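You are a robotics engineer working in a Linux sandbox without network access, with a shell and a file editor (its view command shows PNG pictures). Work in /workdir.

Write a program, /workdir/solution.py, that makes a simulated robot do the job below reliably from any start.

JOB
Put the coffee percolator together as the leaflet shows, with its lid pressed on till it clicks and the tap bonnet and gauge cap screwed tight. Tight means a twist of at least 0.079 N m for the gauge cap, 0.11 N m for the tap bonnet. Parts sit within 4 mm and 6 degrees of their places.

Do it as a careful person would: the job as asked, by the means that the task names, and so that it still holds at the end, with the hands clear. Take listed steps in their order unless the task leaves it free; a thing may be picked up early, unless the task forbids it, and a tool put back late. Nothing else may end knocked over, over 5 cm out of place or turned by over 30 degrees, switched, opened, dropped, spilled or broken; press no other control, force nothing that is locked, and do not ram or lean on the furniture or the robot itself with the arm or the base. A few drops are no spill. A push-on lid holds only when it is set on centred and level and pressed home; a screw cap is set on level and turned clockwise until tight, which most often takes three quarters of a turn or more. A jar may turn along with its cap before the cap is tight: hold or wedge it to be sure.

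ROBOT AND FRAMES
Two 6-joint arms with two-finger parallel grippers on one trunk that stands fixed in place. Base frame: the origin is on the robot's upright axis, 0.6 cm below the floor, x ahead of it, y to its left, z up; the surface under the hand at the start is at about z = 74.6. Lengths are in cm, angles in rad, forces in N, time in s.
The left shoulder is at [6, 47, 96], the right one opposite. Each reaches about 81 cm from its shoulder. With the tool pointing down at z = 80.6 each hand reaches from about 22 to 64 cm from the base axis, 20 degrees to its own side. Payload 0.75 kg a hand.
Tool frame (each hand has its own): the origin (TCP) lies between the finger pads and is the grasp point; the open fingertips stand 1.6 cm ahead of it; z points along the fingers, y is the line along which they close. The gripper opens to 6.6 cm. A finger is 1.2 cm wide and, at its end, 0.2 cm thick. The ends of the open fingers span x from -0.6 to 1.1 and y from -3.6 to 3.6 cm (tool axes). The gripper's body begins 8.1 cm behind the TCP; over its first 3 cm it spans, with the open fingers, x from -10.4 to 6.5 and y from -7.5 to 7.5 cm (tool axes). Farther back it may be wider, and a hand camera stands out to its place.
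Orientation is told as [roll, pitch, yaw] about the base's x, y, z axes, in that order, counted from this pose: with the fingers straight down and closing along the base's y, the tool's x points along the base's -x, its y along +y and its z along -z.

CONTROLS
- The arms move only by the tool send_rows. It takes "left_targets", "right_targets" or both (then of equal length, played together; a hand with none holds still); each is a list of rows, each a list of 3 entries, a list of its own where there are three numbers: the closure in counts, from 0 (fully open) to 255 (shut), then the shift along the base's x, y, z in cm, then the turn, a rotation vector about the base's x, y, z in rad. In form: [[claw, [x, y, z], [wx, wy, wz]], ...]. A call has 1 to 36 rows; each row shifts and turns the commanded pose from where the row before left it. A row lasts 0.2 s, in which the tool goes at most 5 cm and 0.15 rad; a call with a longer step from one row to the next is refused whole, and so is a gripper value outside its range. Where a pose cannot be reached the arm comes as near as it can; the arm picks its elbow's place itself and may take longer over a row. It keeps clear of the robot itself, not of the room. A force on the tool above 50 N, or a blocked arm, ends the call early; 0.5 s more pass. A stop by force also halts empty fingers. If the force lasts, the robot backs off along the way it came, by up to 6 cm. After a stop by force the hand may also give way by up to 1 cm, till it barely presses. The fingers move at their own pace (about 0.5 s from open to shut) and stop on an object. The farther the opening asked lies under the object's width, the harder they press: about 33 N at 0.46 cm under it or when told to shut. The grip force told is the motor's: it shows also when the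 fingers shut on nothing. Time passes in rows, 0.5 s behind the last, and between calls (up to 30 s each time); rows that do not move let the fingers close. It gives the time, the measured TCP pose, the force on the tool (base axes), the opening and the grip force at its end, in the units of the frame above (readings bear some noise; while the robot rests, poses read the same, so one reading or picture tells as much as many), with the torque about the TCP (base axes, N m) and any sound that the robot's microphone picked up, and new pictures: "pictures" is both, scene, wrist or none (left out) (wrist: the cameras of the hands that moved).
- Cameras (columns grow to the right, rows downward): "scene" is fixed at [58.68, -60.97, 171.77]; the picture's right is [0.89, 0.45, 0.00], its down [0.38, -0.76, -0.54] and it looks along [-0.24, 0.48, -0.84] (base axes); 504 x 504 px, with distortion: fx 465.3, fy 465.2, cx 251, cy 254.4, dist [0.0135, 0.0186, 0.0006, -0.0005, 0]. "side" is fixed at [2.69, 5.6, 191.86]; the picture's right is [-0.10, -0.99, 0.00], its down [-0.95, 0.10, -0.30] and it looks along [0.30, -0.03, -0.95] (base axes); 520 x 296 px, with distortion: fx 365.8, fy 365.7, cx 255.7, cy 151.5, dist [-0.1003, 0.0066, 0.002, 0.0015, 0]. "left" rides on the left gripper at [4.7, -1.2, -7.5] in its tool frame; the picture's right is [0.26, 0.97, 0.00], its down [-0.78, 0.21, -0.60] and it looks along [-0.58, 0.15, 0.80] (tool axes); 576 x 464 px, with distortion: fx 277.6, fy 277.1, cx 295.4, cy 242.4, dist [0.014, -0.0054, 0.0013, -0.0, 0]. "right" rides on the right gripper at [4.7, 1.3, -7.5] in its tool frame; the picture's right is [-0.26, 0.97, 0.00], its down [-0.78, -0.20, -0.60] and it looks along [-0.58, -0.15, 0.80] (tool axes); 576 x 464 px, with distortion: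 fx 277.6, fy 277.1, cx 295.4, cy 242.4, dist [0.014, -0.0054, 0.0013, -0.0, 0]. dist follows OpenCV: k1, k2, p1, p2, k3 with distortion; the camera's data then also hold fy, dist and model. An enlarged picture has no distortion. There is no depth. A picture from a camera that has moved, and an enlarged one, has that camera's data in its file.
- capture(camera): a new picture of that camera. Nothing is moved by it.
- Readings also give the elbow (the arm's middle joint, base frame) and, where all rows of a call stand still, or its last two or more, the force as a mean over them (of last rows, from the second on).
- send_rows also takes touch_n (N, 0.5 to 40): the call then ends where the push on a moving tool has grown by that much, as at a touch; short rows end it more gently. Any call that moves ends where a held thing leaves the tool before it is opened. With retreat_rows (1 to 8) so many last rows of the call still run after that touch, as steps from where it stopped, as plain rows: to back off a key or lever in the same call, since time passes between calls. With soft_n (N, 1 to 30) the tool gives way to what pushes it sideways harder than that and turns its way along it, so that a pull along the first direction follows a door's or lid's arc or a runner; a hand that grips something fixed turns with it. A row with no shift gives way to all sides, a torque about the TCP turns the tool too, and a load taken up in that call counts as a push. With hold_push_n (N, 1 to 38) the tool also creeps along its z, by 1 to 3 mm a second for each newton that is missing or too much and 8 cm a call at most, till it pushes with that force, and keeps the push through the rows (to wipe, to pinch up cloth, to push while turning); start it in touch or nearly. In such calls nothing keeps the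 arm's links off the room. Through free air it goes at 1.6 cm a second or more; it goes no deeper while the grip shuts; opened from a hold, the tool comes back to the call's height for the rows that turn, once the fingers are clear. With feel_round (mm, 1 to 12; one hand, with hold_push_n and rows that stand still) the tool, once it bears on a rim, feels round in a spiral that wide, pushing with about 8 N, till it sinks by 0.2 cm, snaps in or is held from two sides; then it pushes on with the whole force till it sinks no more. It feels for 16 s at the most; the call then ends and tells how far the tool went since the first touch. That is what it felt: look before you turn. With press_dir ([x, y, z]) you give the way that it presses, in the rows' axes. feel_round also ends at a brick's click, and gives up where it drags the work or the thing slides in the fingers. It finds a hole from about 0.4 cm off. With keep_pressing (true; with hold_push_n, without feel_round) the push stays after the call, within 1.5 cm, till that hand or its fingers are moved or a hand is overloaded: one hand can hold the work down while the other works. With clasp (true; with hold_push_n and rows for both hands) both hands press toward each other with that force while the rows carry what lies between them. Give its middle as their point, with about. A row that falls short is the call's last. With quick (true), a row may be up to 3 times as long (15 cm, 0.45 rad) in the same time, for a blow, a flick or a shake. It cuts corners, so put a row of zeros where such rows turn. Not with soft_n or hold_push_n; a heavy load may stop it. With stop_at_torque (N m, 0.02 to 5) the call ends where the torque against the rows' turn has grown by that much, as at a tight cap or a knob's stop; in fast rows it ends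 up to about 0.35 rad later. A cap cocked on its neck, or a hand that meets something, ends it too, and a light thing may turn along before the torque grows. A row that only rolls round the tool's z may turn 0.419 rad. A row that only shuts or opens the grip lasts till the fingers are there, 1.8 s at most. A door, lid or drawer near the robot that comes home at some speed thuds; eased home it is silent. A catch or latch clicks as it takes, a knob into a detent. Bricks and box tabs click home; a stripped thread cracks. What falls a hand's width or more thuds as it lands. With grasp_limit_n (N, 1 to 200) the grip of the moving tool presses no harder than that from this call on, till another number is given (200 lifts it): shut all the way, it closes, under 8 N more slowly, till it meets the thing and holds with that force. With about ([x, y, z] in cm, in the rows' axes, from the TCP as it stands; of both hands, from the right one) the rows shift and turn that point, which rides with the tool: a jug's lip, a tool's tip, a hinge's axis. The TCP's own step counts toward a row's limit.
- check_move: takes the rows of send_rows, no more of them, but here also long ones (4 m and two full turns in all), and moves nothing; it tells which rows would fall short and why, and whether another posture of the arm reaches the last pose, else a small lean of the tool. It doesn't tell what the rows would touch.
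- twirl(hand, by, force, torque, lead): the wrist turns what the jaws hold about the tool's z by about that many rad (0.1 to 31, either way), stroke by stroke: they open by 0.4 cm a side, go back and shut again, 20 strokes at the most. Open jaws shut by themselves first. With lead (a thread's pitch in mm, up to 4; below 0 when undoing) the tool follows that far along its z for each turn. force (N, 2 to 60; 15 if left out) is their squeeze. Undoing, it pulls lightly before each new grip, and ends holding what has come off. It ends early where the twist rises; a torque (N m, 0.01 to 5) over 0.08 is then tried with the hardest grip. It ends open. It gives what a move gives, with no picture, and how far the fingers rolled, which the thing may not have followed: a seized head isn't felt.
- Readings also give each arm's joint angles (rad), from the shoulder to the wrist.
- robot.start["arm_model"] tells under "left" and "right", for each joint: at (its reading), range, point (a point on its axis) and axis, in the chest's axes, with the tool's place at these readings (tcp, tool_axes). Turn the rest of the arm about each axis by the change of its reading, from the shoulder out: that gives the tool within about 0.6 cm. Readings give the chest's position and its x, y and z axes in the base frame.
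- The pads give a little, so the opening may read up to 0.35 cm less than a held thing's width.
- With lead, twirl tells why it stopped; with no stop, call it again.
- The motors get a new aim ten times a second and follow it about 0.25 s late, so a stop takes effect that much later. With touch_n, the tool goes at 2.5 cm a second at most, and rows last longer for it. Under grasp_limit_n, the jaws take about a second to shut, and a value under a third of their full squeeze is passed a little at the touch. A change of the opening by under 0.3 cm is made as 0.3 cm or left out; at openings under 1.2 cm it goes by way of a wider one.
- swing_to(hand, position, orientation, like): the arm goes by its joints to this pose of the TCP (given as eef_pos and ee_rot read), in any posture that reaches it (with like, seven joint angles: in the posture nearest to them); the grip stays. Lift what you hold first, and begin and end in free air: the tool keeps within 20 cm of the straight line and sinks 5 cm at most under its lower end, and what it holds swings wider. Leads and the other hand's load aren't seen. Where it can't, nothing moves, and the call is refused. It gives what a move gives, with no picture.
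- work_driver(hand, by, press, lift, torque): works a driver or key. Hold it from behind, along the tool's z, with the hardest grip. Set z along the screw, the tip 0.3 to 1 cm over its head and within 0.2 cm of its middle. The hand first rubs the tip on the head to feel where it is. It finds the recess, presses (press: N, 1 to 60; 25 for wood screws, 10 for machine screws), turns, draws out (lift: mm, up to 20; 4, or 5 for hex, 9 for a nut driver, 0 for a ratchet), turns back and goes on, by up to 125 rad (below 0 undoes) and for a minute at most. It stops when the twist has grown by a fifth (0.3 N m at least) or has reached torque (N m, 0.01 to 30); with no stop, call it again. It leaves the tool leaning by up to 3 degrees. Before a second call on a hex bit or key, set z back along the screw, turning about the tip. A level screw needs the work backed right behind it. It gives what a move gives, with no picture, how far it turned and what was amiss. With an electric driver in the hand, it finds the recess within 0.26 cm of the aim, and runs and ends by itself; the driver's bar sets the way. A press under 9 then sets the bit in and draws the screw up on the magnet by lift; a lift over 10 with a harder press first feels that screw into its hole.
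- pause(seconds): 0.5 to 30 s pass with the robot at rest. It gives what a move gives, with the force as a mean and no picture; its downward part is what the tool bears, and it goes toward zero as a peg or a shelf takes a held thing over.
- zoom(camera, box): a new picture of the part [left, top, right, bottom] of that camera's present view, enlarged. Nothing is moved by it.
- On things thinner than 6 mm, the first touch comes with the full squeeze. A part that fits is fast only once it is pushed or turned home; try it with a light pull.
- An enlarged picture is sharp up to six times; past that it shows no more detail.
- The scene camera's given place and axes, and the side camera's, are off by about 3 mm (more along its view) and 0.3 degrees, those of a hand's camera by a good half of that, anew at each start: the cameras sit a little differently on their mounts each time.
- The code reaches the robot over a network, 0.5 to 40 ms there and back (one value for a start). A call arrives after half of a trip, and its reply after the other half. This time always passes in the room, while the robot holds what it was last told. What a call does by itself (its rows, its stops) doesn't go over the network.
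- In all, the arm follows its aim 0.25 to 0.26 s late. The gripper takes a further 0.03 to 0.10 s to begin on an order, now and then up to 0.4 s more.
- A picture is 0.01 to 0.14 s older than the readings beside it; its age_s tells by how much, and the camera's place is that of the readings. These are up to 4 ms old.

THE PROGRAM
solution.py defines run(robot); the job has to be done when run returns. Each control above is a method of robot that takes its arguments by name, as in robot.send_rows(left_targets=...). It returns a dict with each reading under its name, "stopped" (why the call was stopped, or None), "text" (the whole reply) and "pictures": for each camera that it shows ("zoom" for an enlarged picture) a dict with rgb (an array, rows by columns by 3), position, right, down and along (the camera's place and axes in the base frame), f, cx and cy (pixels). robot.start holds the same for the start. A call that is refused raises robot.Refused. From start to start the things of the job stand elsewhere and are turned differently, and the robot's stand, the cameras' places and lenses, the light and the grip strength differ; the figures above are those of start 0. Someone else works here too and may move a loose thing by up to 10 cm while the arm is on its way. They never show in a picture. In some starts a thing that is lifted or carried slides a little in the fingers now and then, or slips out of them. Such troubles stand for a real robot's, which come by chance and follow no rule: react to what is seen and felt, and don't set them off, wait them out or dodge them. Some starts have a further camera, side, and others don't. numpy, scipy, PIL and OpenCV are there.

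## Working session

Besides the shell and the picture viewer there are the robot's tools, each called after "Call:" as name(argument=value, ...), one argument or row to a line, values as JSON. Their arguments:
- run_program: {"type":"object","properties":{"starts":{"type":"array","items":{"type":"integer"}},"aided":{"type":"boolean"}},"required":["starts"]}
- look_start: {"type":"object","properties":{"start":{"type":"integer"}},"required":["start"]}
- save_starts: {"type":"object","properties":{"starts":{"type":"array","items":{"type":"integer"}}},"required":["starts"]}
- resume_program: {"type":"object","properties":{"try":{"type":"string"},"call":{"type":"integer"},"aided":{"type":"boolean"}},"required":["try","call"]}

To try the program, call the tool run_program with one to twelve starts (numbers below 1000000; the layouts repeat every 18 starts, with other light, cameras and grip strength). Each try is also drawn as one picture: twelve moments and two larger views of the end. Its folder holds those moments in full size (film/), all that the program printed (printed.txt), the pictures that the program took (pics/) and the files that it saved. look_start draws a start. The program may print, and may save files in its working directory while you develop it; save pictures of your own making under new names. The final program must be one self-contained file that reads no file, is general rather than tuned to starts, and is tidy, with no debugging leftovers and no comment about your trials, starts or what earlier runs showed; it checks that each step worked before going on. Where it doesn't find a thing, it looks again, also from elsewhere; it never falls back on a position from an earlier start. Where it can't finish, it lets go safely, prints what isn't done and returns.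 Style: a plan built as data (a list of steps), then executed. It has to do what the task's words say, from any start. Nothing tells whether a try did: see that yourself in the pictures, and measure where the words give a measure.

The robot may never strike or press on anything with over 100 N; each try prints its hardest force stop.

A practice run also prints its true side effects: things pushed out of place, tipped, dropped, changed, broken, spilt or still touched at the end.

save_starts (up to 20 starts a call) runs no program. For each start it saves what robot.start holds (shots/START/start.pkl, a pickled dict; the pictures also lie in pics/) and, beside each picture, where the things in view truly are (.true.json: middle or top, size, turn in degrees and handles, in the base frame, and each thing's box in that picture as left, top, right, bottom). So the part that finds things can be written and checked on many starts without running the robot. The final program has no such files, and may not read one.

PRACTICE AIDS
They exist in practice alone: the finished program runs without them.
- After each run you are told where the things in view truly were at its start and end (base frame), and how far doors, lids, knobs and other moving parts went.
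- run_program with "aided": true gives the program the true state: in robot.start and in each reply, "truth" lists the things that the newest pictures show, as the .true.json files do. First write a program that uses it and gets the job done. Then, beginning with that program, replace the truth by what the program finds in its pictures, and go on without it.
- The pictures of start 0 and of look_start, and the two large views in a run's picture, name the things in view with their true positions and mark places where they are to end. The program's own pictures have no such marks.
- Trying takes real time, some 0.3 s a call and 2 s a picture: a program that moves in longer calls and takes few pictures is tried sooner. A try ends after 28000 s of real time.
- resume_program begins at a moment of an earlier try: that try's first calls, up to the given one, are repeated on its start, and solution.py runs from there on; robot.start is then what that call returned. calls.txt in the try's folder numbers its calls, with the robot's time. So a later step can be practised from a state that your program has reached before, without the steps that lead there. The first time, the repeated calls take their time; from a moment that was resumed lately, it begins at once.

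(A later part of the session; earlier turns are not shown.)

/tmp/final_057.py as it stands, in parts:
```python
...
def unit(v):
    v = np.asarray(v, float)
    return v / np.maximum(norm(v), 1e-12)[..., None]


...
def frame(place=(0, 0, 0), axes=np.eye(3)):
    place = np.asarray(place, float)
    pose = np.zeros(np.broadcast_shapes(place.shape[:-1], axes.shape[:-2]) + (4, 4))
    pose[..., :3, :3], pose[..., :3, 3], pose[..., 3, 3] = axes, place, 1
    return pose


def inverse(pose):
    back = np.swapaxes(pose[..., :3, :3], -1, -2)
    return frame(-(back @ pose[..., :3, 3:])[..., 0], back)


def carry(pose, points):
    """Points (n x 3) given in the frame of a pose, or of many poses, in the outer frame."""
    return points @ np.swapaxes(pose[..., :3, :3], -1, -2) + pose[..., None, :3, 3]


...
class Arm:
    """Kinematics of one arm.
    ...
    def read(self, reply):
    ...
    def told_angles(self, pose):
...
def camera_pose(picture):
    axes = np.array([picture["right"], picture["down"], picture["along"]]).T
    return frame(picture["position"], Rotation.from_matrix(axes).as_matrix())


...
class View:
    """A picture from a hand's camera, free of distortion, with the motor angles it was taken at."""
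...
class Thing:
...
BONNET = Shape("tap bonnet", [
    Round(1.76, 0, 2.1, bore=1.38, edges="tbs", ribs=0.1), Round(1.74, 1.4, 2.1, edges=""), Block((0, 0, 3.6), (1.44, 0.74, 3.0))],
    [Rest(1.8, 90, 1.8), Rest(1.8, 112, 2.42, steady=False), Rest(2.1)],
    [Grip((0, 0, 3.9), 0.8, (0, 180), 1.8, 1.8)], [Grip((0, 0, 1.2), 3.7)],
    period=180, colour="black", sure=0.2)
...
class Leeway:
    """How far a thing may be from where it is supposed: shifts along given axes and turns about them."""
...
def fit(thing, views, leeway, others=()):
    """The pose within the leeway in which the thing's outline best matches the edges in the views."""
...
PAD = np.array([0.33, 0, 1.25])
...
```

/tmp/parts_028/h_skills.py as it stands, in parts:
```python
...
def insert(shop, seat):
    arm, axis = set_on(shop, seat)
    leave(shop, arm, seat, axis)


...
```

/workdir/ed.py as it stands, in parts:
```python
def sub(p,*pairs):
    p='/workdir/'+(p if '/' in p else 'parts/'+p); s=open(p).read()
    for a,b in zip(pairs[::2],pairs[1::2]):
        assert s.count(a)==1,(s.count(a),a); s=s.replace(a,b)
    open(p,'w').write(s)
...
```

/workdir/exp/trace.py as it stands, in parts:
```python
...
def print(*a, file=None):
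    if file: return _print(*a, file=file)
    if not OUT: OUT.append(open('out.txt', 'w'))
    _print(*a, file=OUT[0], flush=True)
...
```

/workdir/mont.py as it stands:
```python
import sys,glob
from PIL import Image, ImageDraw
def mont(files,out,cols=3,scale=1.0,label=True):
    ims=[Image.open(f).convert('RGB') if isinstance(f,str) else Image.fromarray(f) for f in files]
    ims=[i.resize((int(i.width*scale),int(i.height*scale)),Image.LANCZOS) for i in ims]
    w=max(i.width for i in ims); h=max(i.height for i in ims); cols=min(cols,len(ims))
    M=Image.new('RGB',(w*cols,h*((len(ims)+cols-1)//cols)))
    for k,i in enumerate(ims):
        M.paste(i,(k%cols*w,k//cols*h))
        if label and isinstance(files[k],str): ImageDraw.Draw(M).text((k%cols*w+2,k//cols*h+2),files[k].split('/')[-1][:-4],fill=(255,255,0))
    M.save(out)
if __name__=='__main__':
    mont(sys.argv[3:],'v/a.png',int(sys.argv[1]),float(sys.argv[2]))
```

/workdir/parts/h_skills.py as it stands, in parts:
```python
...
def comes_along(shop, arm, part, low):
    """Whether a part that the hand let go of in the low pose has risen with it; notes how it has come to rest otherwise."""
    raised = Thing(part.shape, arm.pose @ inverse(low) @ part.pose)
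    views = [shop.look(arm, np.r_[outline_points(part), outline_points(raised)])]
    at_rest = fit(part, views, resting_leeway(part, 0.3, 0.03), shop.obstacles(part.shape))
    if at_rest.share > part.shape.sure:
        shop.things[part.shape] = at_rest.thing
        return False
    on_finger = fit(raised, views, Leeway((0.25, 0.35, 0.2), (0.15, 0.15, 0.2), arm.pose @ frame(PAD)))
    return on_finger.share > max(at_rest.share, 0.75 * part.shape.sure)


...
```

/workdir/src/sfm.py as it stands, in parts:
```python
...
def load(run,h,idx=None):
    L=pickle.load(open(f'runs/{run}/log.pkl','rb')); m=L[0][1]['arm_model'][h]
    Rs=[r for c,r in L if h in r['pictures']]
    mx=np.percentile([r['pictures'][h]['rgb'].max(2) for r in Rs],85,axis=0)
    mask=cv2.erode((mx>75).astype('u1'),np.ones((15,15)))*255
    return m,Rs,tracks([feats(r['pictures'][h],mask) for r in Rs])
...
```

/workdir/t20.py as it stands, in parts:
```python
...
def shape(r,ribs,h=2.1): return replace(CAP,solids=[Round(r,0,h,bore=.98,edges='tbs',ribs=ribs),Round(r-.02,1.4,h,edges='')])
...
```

Call:
run_program(
  starts=[1020,1021,1022,1023,1024,1025,1026,1027,1028,1029],
  aided=false,
)

```text
start 1020: the program ran to its end; ended at 1977 s after 902 calls; force stops 0; side effects: none; picture: runs/057_start1020/film.png
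truly, at the start (base frame, cm): percolator pot middle [55.6, 9.7, 84.2], turned -87.0 degrees; pump stem middle [36.6, 11.4, 81.0], turned -88.0 degrees; stem spring middle [38.2, 36.2, 75.3], turned -86.0 degrees; coffee basket middle [47.3, 30.1, 76.5], turned -83.0 degrees; water spreader middle [39.7, 53.5, 74.9], turned -6.0 degrees; gauge tube middle [56.2, -27.8, 79.9], turned -104.0 degrees; tap seal middle [39.1, -14.9, 75.3], turned -144.0 degrees; percolator lid middle [51.2, -14.0, 76.5], turned 97.0 degrees; gauge cap middle [49.5, -26.8, 75.3], turned 76.0 degrees; tap bonnet middle [39.5, -20.8, 76.0], turned 106.0 degrees; tube holder middle [56.2, -27.8, 75.7], turned -104.0 degrees
truly, at the end (base frame, cm): percolator pot middle [40.5, -2.0, 84.2], turned -43.0 degrees; pump stem middle [44.0, 1.7, 87.0], turned -162.0 degrees; coffee basket middle [44.0, 1.7, 89.1], turned 124.0 degrees; water spreader middle [44.0, 1.7, 92.1], turned 164.0 degrees; gauge tube middle [35.9, -7.1, 87.4], turned 12.0 degrees; tap seal middle [32.1, -11.0, 83.0], turned 130.0 degrees; percolator lid middle [44.0, 1.8, 95.7], turned 62.0 degrees; gauge cap middle [35.9, -7.0, 91.9], turned -70.0 degrees; tap bonnet middle [32.1, -11.0, 84.9], turned 25.0 degrees
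Done: find the pot and its parts.
Done: stand the pump stem in the well.
Done: slide the spring onto the stem.
Done: slide the basket onto the stem.
Trouble while trying to lay the spreader on the basket: stopped in row 8 (left hand): the held thing left the tool; the commanded pose is now the measured one
Done: lay the spreader on the basket.
Trouble while trying to press the lid on till it clicks: stopped in row 4 (right hand): the held thing left the tool; the commanded pose is now the measured one
Done: press the lid on till it clicks.
Trouble while trying to push the seal into the tap: the tap seal doesn't sit in its place
Done: push the seal into the tap.
Done: screw the tap bonnet tight.
Done: slide the gauge tube into its sockets.
Done: screw the gauge cap tight.
Done: take the hands away.

start 1021: the program ran to its end; ended at 1309 s after 706 calls; force stops 0; side effects: none; picture: runs/057_start1021/film.png
truly, at the start (base frame, cm): percolator pot middle [56.0, -11.0, 84.7], turned -88.0 degrees; pump stem middle [38.6, 5.4, 81.4], turned -126.0 degrees; stem spring middle [51.4, 37.9, 75.8], turned 11.0 degrees; coffee basket middle [49.4, 11.5, 76.9], turned -93.0 degrees; water spreader middle [48.4, 24.6, 75.4], turned 179.0 degrees; gauge tube middle [45.4, -46.9, 80.4], turned -105.0 degrees; tap seal middle [38.9, -22.0, 75.8], turned 102.0 degrees; percolator lid middle [48.7, -33.3, 77.0], turned 95.0 degrees; gauge cap middle [38.2, -53.4, 75.8], turned 63.0 degrees; tap bonnet middle [54.0, -57.0, 76.5], turned 155.0 degrees
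truly, at the end (base frame, cm): percolator pot middle [40.0, -10.4, 84.7], turned -65.0 degrees; pump stem middle [44.7, -8.2, 87.4], turned -87.0 degrees; stem spring middle [44.8, -8.1, 86.2], turned -123.0 degrees; coffee basket middle [44.8, -8.2, 89.6], turned -114.0 degrees; water spreader middle [44.8, -8.2, 92.5], turned 53.0 degrees; gauge tube middle [33.8, -13.3, 87.9], turned 38.0 degrees; tap seal middle [28.8, -15.6, 83.4], turned -152.0 degrees; percolator lid middle [44.7, -8.2, 96.2], turned -18.0 degrees; gauge cap middle [33.8, -13.3, 92.4], turned 161.0 degrees; tap bonnet middle [28.8, -15.6, 85.4], turned -26.0 degrees; tube holder middle [45.4, -46.9, 76.2], turned -105.0 degrees
Done: find the pot and its parts.
Done: stand the pump stem in the well.
Done: slide the spring onto the stem.
Done: slide the basket onto the stem.
Done: lay the spreader on the basket.
Done: press the lid on till it clicks.
Done: push the seal into the tap.
Done: screw the tap bonnet tight.
Done: slide the gauge tube into its sockets.
Done: screw the gauge cap tight.
Done: take the hands away.

start 1022: the program ran to its end; ended at 1570 s after 750 calls; force stops 0; side effects: none; picture: runs/057_start1022/film.png
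truly, at the start (base frame, cm): percolator pot middle [49.7, 3.1, 84.2], turned -94.0 degrees; pump stem middle [31.9, 33.3, 80.9], turned 174.0 degrees; stem spring middle [27.9, 25.0, 75.3], turned 122.0 degrees; coffee basket middle [40.5, 23.3, 76.4], turned -77.0 degrees; water spreader middle [44.1, 39.6, 74.9], turned 128.0 degrees; gauge tube middle [43.0, -33.6, 79.9], turned -93.0 degrees; tap seal middle [33.8, -39.5, 75.3], turned 13.0 degrees; percolator lid middle [44.8, -20.6, 76.5], turned 94.0 degrees; gauge cap middle [32.2, -19.4, 75.3], turned 3.0 degrees; tap bonnet middle [47.0, -44.9, 76.0], turned -19.0 degrees; tube holder middle [43.0, -33.6, 75.7], turned -93.0 degrees
truly, at the end (base frame, cm): percolator pot middle [36.5, -4.8, 84.2], turned -42.0 degrees; pump stem middle [40.0, -0.9, 86.9], turned -15.0 degrees; coffee basket middle [40.0, -0.9, 89.1], turned 16.0 degrees; water spreader middle [40.0, -0.9, 92.1], turned -157.0 degrees; gauge tube middle [32.0, -9.8, 87.4], turned -28.0 degrees; percolator lid middle [40.0, -1.0, 95.7], turned 156.0 degrees; gauge cap middle [32.0, -9.9, 91.9], turned -68.0 degrees; tap bonnet middle [28.3, -14.0, 84.9], turned -145.0 degrees; tube holder middle [43.0, -33.6, 75.7], turned -93.0 degrees
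Done: find the pot and its parts.
Done: stand the pump stem in the well.
Done: slide the spring onto the stem.
Done: slide the basket onto the stem.
Done: lay the spreader on the basket.
Trouble while trying to press the lid on till it clicks: stopped in row 5 (right hand): the held thing left the tool; the commanded pose is now the measured one
Done: press the lid on till it clicks.
Done: push the seal into the tap.
Done: screw the tap bonnet tight.
Trouble while trying to slide the gauge tube into its sockets: the gauge tube doesn't sit in its place
Done: slide the gauge tube into its sockets.
Done: screw the gauge cap tight.
Done: take the hands away.

start 1023: the program ran to its end; ended at 1585 s after 766 calls; force stops 0; side effects: none; picture: runs/057_start1023/film.png
truly, at the start (base frame, cm): percolator pot middle [56.2, 8.7, 84.5], turned -92.0 degrees; pump stem middle [34.1, 7.8, 81.3], turned 175.0 degrees; stem spring middle [32.3, 19.4, 75.6], turned 14.0 degrees; coffee basket middle [47.2, 28.7, 76.8], turned -85.0 degrees; water spreader middle [41.9, 44.5, 75.2], turned 26.0 degrees; gauge tube middle [49.4, -31.4, 80.2], turned -102.0 degrees; tap seal middle [33.0, -18.3, 75.6], turned -134.0 degrees; percolator lid middle [44.5, -17.3, 76.8], turned 95.0 degrees; gauge cap middle [42.7, -34.5, 75.6], turned 144.0 degrees; tap bonnet middle [49.7, -40.3, 76.3], turned 171.0 degrees
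truly, at the end (base frame, cm): percolator pot middle [37.9, -3.3, 84.5], turned -41.0 degrees; pump stem middle [41.3, 0.7, 87.3], turned 97.0 degrees; coffee basket middle [41.4, 0.7, 89.5], turned 5.0 degrees; water spreader middle [41.4, 0.7, 92.4], turned 132.0 degrees; gauge tube middle [33.4, -8.4, 87.7], turned -173.0 degrees; percolator lid middle [41.3, 0.6, 96.1], turned 49.0 degrees; gauge cap middle [33.4, -8.4, 92.3], turned -36.0 degrees; tap bonnet middle [29.8, -12.6, 85.3], turned -161.0 degrees
Done: find the pot and its parts.
Done: stand the pump stem in the well.
Done: slide the spring onto the stem.
Trouble while trying to slide the basket onto the stem: the coffee basket is no longer where it was seen
Trouble while trying to slide the basket onto the stem: stopped in row 6 (left hand): the held thing left the tool; the commanded pose is now the measured one
Done: slide the basket onto the stem.
Done: lay the spreader on the basket.
Done: press the lid on till it clicks.
Done: push the seal into the tap.
Done: screw the tap bonnet tight.
Done: slide the gauge tube into its sockets.
Done: screw the gauge cap tight.
Done: take the hands away.

start 1024: the program ran to its end; ended at 1462 s after 728 calls; force stops 0; side effects: none; picture: runs/057_start1024/film.png
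truly, at the start (base frame, cm): percolator pot middle [45.9, -1.4, 83.6], turned -94.0 degrees; pump stem middle [30.4, 17.2, 80.3], turned 151.0 degrees; stem spring middle [28.4, 4.0, 74.7], turned 17.0 degrees; coffee basket middle [43.4, 19.9, 75.8], turned 73.0 degrees; water spreader middle [42.5, 37.7, 74.3], turned -93.0 degrees; gauge tube middle [48.3, -40.2, 79.3], turned -90.0 degrees; tap seal middle [38.2, -46.4, 74.7], turned 103.0 degrees; percolator lid middle [38.2, -25.7, 75.9], turned 92.0 degrees; gauge cap middle [37.6, -38.9, 74.7], turned -84.0 degrees; tap bonnet middle [27.0, -6.5, 75.4], turned 78.0 degrees; leaflet middle [61.9, -36.7, 86.9], turned 91.0 degrees; tube holder middle [48.3, -40.2, 75.1], turned -90.0 degrees; leaflet middle [61.3, 37.3, 86.9], turned -89.0 degrees
truly, at the end (base frame, cm): percolator pot middle [41.4, -6.3, 83.6], turned -16.0 degrees; pump stem middle [42.8, -1.3, 86.3], turned -108.0 degrees; coffee basket middle [42.9, -1.4, 88.5], turned -167.0 degrees; water spreader middle [42.9, -1.3, 91.5], turned 131.0 degrees; gauge tube middle [39.6, -13.0, 86.8], turned 28.0 degrees; tap seal middle [38.0, -18.2, 82.4], turned 55.0 degrees; percolator lid middle [42.8, -1.4, 95.1], turned -90.0 degrees; gauge cap middle [39.5, -12.9, 91.3], turned -151.0 degrees; tap bonnet middle [38.1, -18.2, 84.3], turned -15.0 degrees; tube holder middle [48.2, -40.2, 75.1], turned -90.0 degrees
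truly, parts that move: stand mixer head turns from 0 (shut) to 50 (open) degrees: -0 at the start, -0 to -0 on the way, -0 at the end
Done: find the pot and its parts.
Done: stand the pump stem in the well.
Done: slide the spring onto the stem.
Done: slide the basket onto the stem.
Done: lay the spreader on the basket.
Done: press the lid on till it clicks.
Done: push the seal into the tap.
Done: screw the tap bonnet tight.
Done: slide the gauge tube into its sockets.
Done: screw the gauge cap tight.
Done: take the hands away.

start 1025: the program ran to its end; ended at 1515 s after 740 calls; force stops 0; side effects: none; picture: runs/057_start1025/film.png
truly, at the start (base frame, cm): percolator pot middle [47.7, 8.8, 84.4], turned -83.0 degrees; pump stem middle [27.3, 23.4, 81.1], turned 65.0 degrees; stem spring middle [42.8, 36.9, 75.5], turned 72.0 degrees; coffee basket middle [38.8, 27.1, 76.6], turned 99.0 degrees; water spreader middle [33.9, 46.5, 75.1], turned 49.0 degrees; gauge tube middle [47.1, -33.8, 80.1], turned -101.0 degrees; tap seal middle [28.5, 4.9, 75.5], turned -160.0 degrees; percolator lid middle [39.9, -18.2, 76.7], turned 94.0 degrees; gauge cap middle [40.3, -36.1, 75.5], turned -7.0 degrees; tap bonnet middle [27.5, 10.7, 76.2], turned -78.0 degrees; leaflet middle [58.9, 46.6, 87.6], turned -85.0 degrees
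truly, at the end (base frame, cm): percolator pot middle [37.3, 3.1, 84.4], turned -74.0 degrees; pump stem middle [42.3, 4.4, 87.1], turned -110.0 degrees; coffee basket middle [42.3, 4.4, 89.3], turned -11.0 degrees; water spreader middle [42.3, 4.5, 92.2], turned 166.0 degrees; gauge tube middle [30.7, 1.2, 87.6], turned -11.0 degrees; tap seal middle [25.5, -0.3, 83.1], turned 166.0 degrees; percolator lid middle [42.2, 4.5, 95.9], turned -15.0 degrees; gauge cap middle [30.7, 1.2, 92.1], turned 145.0 degrees; tap bonnet middle [25.4, -0.4, 85.1], turned 90.0 degrees; tube holder middle [47.1, -33.7, 75.9], turned -101.0 degrees; leaflet middle [58.9, 46.6, 87.6], turned -85.0 degrees
Done: find the pot and its parts.
Done: stand the pump stem in the well.
Done: slide the spring onto the stem.
Done: slide the basket onto the stem.
Done: lay the spreader on the basket.
Trouble while trying to press the lid on till it clicks: the percolator lid is no longer where it was seen
Done: press the lid on till it clicks.
Done: push the seal into the tap.
Done: screw the tap bonnet tight.
Done: slide the gauge tube into its sockets.
Done: screw the gauge cap tight.
Done: take the hands away.

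start 1026: the program ran to its end; ended at 1659 s after 781 calls; force stops 0; side effects: none; picture: runs/057_start1026/film.png
truly, at the start (base frame, cm): percolator pot middle [49.8, -0.7, 84.6], turned -96.0 degrees; pump stem middle [35.6, 30.5, 81.4], turned -108.0 degrees; stem spring middle [29.3, 10.7, 75.7], turned 29.0 degrees; coffee basket middle [44.0, 19.8, 76.9], turned -177.0 degrees; water spreader middle [46.3, 34.0, 75.3], turned 74.0 degrees; gauge tube middle [48.0, -38.4, 80.3], turned -93.0 degrees; tap seal middle [38.3, -42.0, 75.7], turned 46.0 degrees; percolator lid middle [43.1, -22.9, 76.9], turned 88.0 degrees; gauge cap middle [43.0, -47.7, 75.7], turned 136.0 degrees; tap bonnet middle [33.1, -36.0, 76.4], turned -12.0 degrees; tube holder middle [48.0, -38.4, 76.1], turned -93.0 degrees
truly, at the end (base frame, cm): percolator pot middle [41.3, -10.3, 84.6], turned -89.0 degrees; pump stem middle [46.5, -10.2, 87.4], turned 57.0 degrees; coffee basket middle [46.5, -10.1, 89.6], turned 157.0 degrees; water spreader middle [46.5, -10.2, 92.5], turned -145.0 degrees; gauge tube middle [34.4, -10.4, 87.8], turned 0.0 degrees; percolator lid middle [46.5, -10.2, 96.1], turned -178.0 degrees; gauge cap middle [34.5, -10.4, 92.3], turned 146.0 degrees; tap bonnet middle [29.0, -10.5, 85.3], turned 151.0 degrees; tube holder middle [48.0, -38.5, 76.1], turned -93.0 degrees
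truly, parts that move: stand mixer head turns from 0 (shut) to 50 (open) degrees: -0 at the start, -0 to -0 on the way, -0 at the end
Done: find the pot and its parts.
Done: stand the pump stem in the well.
Done: slide the spring onto the stem.
Trouble while trying to slide the basket onto the stem: the coffee basket is no longer where it was seen
Done: slide the basket onto the stem.
Done: lay the spreader on the basket.
Done: press the lid on till it clicks.
Done: push the seal into the tap.
Done: screw the tap bonnet tight.
Done: slide the gauge tube into its sockets.
Trouble while trying to screw the gauge cap tight: the pot turns along before the gauge cap is surely tight
Done: screw the gauge cap tight.
Done: take the hands away.

start 1027: the program ran to its end; ended at 1361 s after 691 calls; force stops 0; side effects: none; picture: runs/057_start1027/film.png
truly, at the start (base frame, cm): percolator pot middle [53.0, -0.1, 83.5], turned -98.0 degrees; pump stem middle [30.9, 33.9, 80.3], turned 62.0 degrees; stem spring middle [50.2, 33.0, 74.6], turned 103.0 degrees; coffee basket middle [41.7, 22.1, 75.8], turned -99.0 degrees; water spreader middle [39.6, 45.8, 74.2], turned -153.0 degrees; gauge tube middle [49.3, -40.3, 79.2], turned -97.0 degrees; tap seal middle [34.0, -40.5, 74.6], turned -123.0 degrees; percolator lid middle [39.8, -24.3, 75.8], turned 89.0 degrees; gauge cap middle [43.9, -49.5, 74.6], turned 82.0 degrees; tap bonnet middle [40.1, -41.2, 75.3], turned -23.0 degrees; tube holder middle [49.3, -40.3, 75.0], turned -97.0 degrees
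truly, at the end (base frame, cm): percolator pot middle [35.7, -2.8, 83.5], turned -27.0 degrees; pump stem middle [38.1, 1.8, 86.3], turned 140.0 degrees; coffee basket middle [38.1, 1.7, 88.4], turned 84.0 degrees; water spreader middle [38.1, 1.7, 91.4], turned -1.0 degrees; gauge tube middle [32.6, -9.0, 86.7], turned -84.0 degrees; tap seal middle [30.2, -13.8, 82.3], turned 161.0 degrees; percolator lid middle [38.0, 1.8, 95.0], turned -13.0 degrees; gauge cap middle [32.6, -9.0, 91.2], turned 20.0 degrees; tap bonnet middle [30.2, -13.9, 84.2], turned -147.0 degrees; tube holder middle [49.3, -40.3, 75.0], turned -97.0 degrees
truly, parts that move: stand mixer head turns from 0 (shut) to 50 (open) degrees: -0 at the start, -0 to -0 on the way, -0 at the end
Done: find the pot and its parts.
Done: stand the pump stem in the well.
Done: slide the spring onto the stem.
Done: slide the basket onto the stem.
Done: lay the spreader on the basket.
Done: press the lid on till it clicks.
Done: push the seal into the tap.
Done: screw the tap bonnet tight.
Done: slide the gauge tube into its sockets.
Done: screw the gauge cap tight.
Done: take the hands away.

start 1028: the program ran to its end; ended at 1549 s after 738 calls; force stops 0; side effects: none; picture: runs/057_start1028/film.png
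truly, at the start (base frame, cm): percolator pot middle [49.1, -5.3, 84.1], turned 86.0 degrees; pump stem middle [28.7, 19.0, 80.9], turned 144.0 degrees; stem spring middle [31.3, 7.2, 75.2], turned -128.0 degrees; coffee basket middle [39.9, 13.3, 76.4], turned -93.0 degrees; water spreader middle [35.7, 36.8, 74.8], turned 31.0 degrees; gauge tube middle [41.5, -43.8, 79.8], turned -93.0 degrees; tap seal middle [26.1, 7.0, 75.2], turned 140.0 degrees; percolator lid middle [33.9, -29.5, 76.4], turned 91.0 degrees; gauge cap middle [34.0, -45.6, 75.2], turned -57.0 degrees; tap bonnet middle [33.8, -52.4, 75.9], turned 180.0 degrees; leaflet middle [56.1, -41.0, 87.4], turned 89.0 degrees; tube holder middle [41.5, -43.8, 75.6], turned -93.0 degrees; brass cross middle [67.1, -15.0, 77.2], turned 89.0 degrees; leaflet middle [57.7, 32.9, 87.4], turned -91.0 degrees
truly, at the end (base frame, cm): percolator pot middle [31.3, -13.4, 84.1], turned 18.0 degrees; pump stem middle [29.8, -8.6, 86.9], turned 21.0 degrees; coffee basket middle [29.8, -8.6, 89.1], turned -60.0 degrees; water spreader middle [29.8, -8.7, 92.0], turned -157.0 degrees; gauge tube middle [33.4, -20.0, 87.3], turned 31.0 degrees; percolator lid middle [29.8, -8.5, 95.6], turned -131.0 degrees; gauge cap middle [33.4, -20.0, 91.8], turned 40.0 degrees; tap bonnet middle [35.1, -25.2, 84.8], turned -108.0 degrees; tube holder middle [41.5, -43.8, 75.6], turned -93.0 degrees; leaflet middle [56.1, -41.0, 87.4], turned 89.0 degrees; stand mixer plug middle [33.5, 90.2, 99.1], turned 89.0 degrees; stand mixer cord middle [38.4, 87.3, 92.9]
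truly, parts that move: stand mixer head turns from 0 (shut) to 50 (open) degrees: -0 at the start, -0 to -0 on the way, -0 at the end; stand mixer beater turns from 0 (shut) to 180 (open) degrees: 0 at the start, 0 to 0 on the way, 0 at the end
Done: find the pot and its parts.
Done: stand the pump stem in the well.
Done: slide the spring onto the stem.
Done: slide the basket onto the stem.
Done: lay the spreader on the basket.
Done: press the lid on till it clicks.
Done: push the seal into the tap.
Trouble while trying to screw the tap bonnet tight: the tap bonnet has clung to a finger
Done: screw the tap bonnet tight.
Done: slide the gauge tube into its sockets.
Done: screw the gauge cap tight.
Done: take the hands away.

start 1029: the program ran to its end; ended at 1280 s after 661 calls; force stops 0; side effects: none; picture: runs/057_start1029/film.png
truly, at the start (base frame, cm): percolator pot middle [53.0, -0.1, 84.8], turned -92.0 degrees; pump stem middle [34.0, 33.2, 81.6], turned -170.0 degrees; stem spring middle [35.2, 22.6, 75.9], turned 110.0 degrees; coffee basket middle [45.3, 23.0, 77.1], turned -66.0 degrees; water spreader middle [41.1, 45.1, 75.5], turned -15.0 degrees; gauge tube middle [45.3, -40.6, 80.5], turned -105.0 degrees; tap seal middle [42.5, -46.9, 75.9], turned 112.0 degrees; percolator lid middle [42.7, -24.3, 77.1], turned 87.0 degrees; gauge cap middle [33.0, -39.6, 75.9], turned 97.0 degrees; tap bonnet middle [28.9, -27.6, 76.6], turned -128.0 degrees; tube holder middle [45.3, -40.6, 76.3], turned -105.0 degrees; leaflet middle [61.7, -38.7, 88.1], turned 87.0 degrees
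truly, at the end (base frame, cm): percolator pot middle [36.7, -5.9, 84.8], turned -23.0 degrees; pump stem middle [38.8, -1.2, 87.6], turned -81.0 degrees; stem spring middle [38.8, -1.3, 86.4], turned -137.0 degrees; coffee basket middle [38.8, -1.3, 89.8], turned -88.0 degrees; water spreader middle [38.8, -1.2, 92.7], turned 143.0 degrees; gauge tube middle [34.1, -12.2, 88.0], turned -111.0 degrees; percolator lid middle [38.7, -1.2, 96.3], turned -142.0 degrees; gauge cap middle [34.1, -12.2, 92.5], turned -130.0 degrees; tap bonnet middle [31.9, -17.3, 85.5], turned -168.0 degrees; tube holder middle [45.3, -40.6, 76.3], turned -105.0 degrees
Done: find the pot and its parts.
Done: stand the pump stem in the well.
Done: slide the spring onto the stem.
Done: slide the basket onto the stem.
Done: lay the spreader on the basket.
Done: press the lid on till it clicks.
Done: push the seal into the tap.
Done: screw the tap bonnet tight.
Done: slide the gauge tube into its sockets.
Done: screw the gauge cap tight.
Done: take the hands away.
```

```bash
cd /workdir; cmp solution.py /tmp/final_057.py && echo same; cat > /tmp/q.py <<'EOF'
import glob,sys,cv2,numpy as np
sys.path.insert(0,'/workdir')
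from mont import mont
out=[]
for s in (1022,1023,1026,1028,1029):
    fs=sorted(glob.glob(f'runs/057_start{s}/pics/*_zoom.png'),key=lambda f:int(f.split('/')[-1].split('_')[0]))
    def orange(f):
        b,g,r=cv2.imread(f)[100:364,140:436].astype(int).transpose(2,0,1)
        return np.mean((r>1.6*g)&(r>3*b+15)&(r>110))
    k=max(i for i,f in enumerate(fs) if orange(f)>0.04)
    print(s,fs[k].split('/')[-1],len(fs)-k); out.append((fs[k],fs[min(k+1,len(fs)-1)]))
mont([o[0] for o in out]+[o[1] for o in out],'v/a.png',5,0.4)
EOF
python3 /tmp/q.py
```

```text
same
1022 484_zoom.png 44
1023 556_zoom.png 37
1026 484_zoom.png 45
1028 526_zoom.png 38
1029 453_zoom.png 37
```

View /workdir/v/a.png

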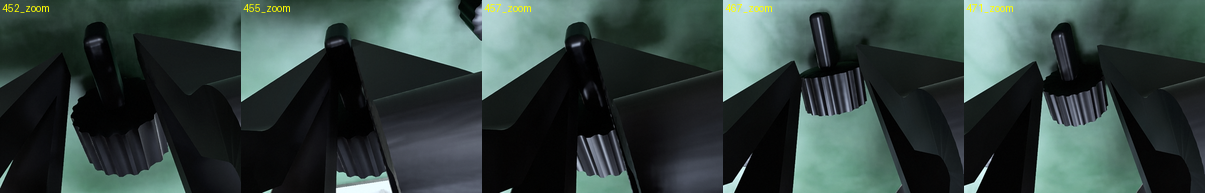

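```bash
cd /workdir; cat > /tmp/q.py <<'EOF'
import glob,sys,os
sys.path.insert(0,'/workdir')
from mont import mont
num=lambda f:int(f.split('/')[-1].split('_')[0])
P='runs/057_start1028/pics/'
tour=min(num(f) for f in glob.glob(P+'*_left.png') if num(f)>40 and os.path.exists(f.replace('left','right')))
fs=[f for f in sorted(glob.glob(P+'*_zoom.png'),key=num) if num(f)<tour][-5:]
mont(fs,'v/a.png',5,0.42)
EOF
python3 /tmp/q.py
```

```text
(no output)
```

View /workdir/v/a.png

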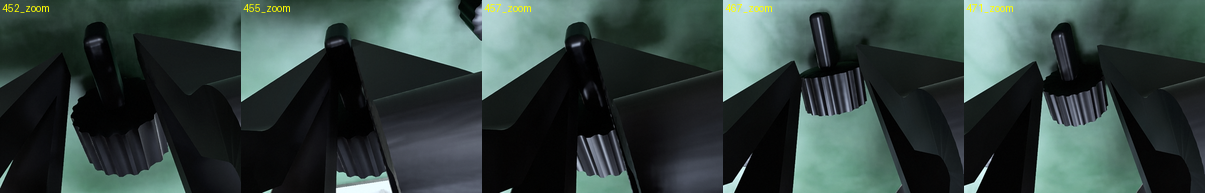

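```bash
cd /workdir; cat > /tmp/q.py <<'EOF'
import glob,json,pickle,sys
from PIL import Image
exec(open('/tmp/final_057.py').read())
st=pickle.load(open(sorted(glob.glob('shots/*/start.pkl'))[0],'rb')); arm=Arm('right',st)
def view(n,opening):
    b=f'runs/057_start1028/pics/{n}_zoom'; p=json.load(open(b+'.json')); p['rgb']=np.array(Image.open(b+'.png').convert('RGB'))
    arm.motors=arm.told_angles(camera_pose(p)@inverse(arm.told_mount)); arm.opening=opening
    return View(arm,p)
v=view(457,0.7); z=unit(v.tool[:3,0]*[1,1,0]); R=np.array([Z,np.cross(z,Z),z]).T
t=Thing(BONNET,frame(carry(v.tool,PAD[None])[0],R)@frame((0,0,-3.9)))
r=fit(t,[v],Leeway((.3,.15,.4),(.02,.15,.02),v.tool@frame(PAD))); L=inverse(v.tool)@r.thing.pose; print('held',round(r.share,2))
rng=np.random.default_rng(0)
for n in (467,471):
    v=view(n,2.6)
    print(n,[round(float(fit(Thing(BONNET,v.tool@frame(rng.normal(size=3)*.15)@L),[v],Leeway((0.25,0.35,0.2),(0.15,0.15,0.2),v.tool@frame(PAD))).share),2) for _ in range(10)])
EOF
python3 /tmp/q.py
```

```text
held 0.27
467 [0.22, 0.21, 0.2, 0.19, 0.19, 0.2, 0.21, 0.2, 0.2, 0.2]
471 [0.18, 0.18, 0.18, 0.19, 0.17, 0.16, 0.15, 0.18, 0.18, 0.23]
```

```bash
cd /workdir; cat > /tmp/e.py <<'EOF'
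from ed import *
sub('parts/h_skills.py', "    return on_finger.share > max(at_rest.share, 0.75 * part.shape.sure)\n", "    return on_finger.share > 1.3 * part.shape.sure\n")
EOF
PYTHONPATH=. python3 /tmp/e.py; ./mk.py final; cp -r parts /tmp/parts_058; cp solution.py /tmp/final_058.py; diff /tmp/final_057.py solution.py
```

```text
1691c1691
<     return on_finger.share > max(at_rest.share, 0.75 * part.shape.sure)
---
>     return on_finger.share > 1.3 * part.shape.sure
```

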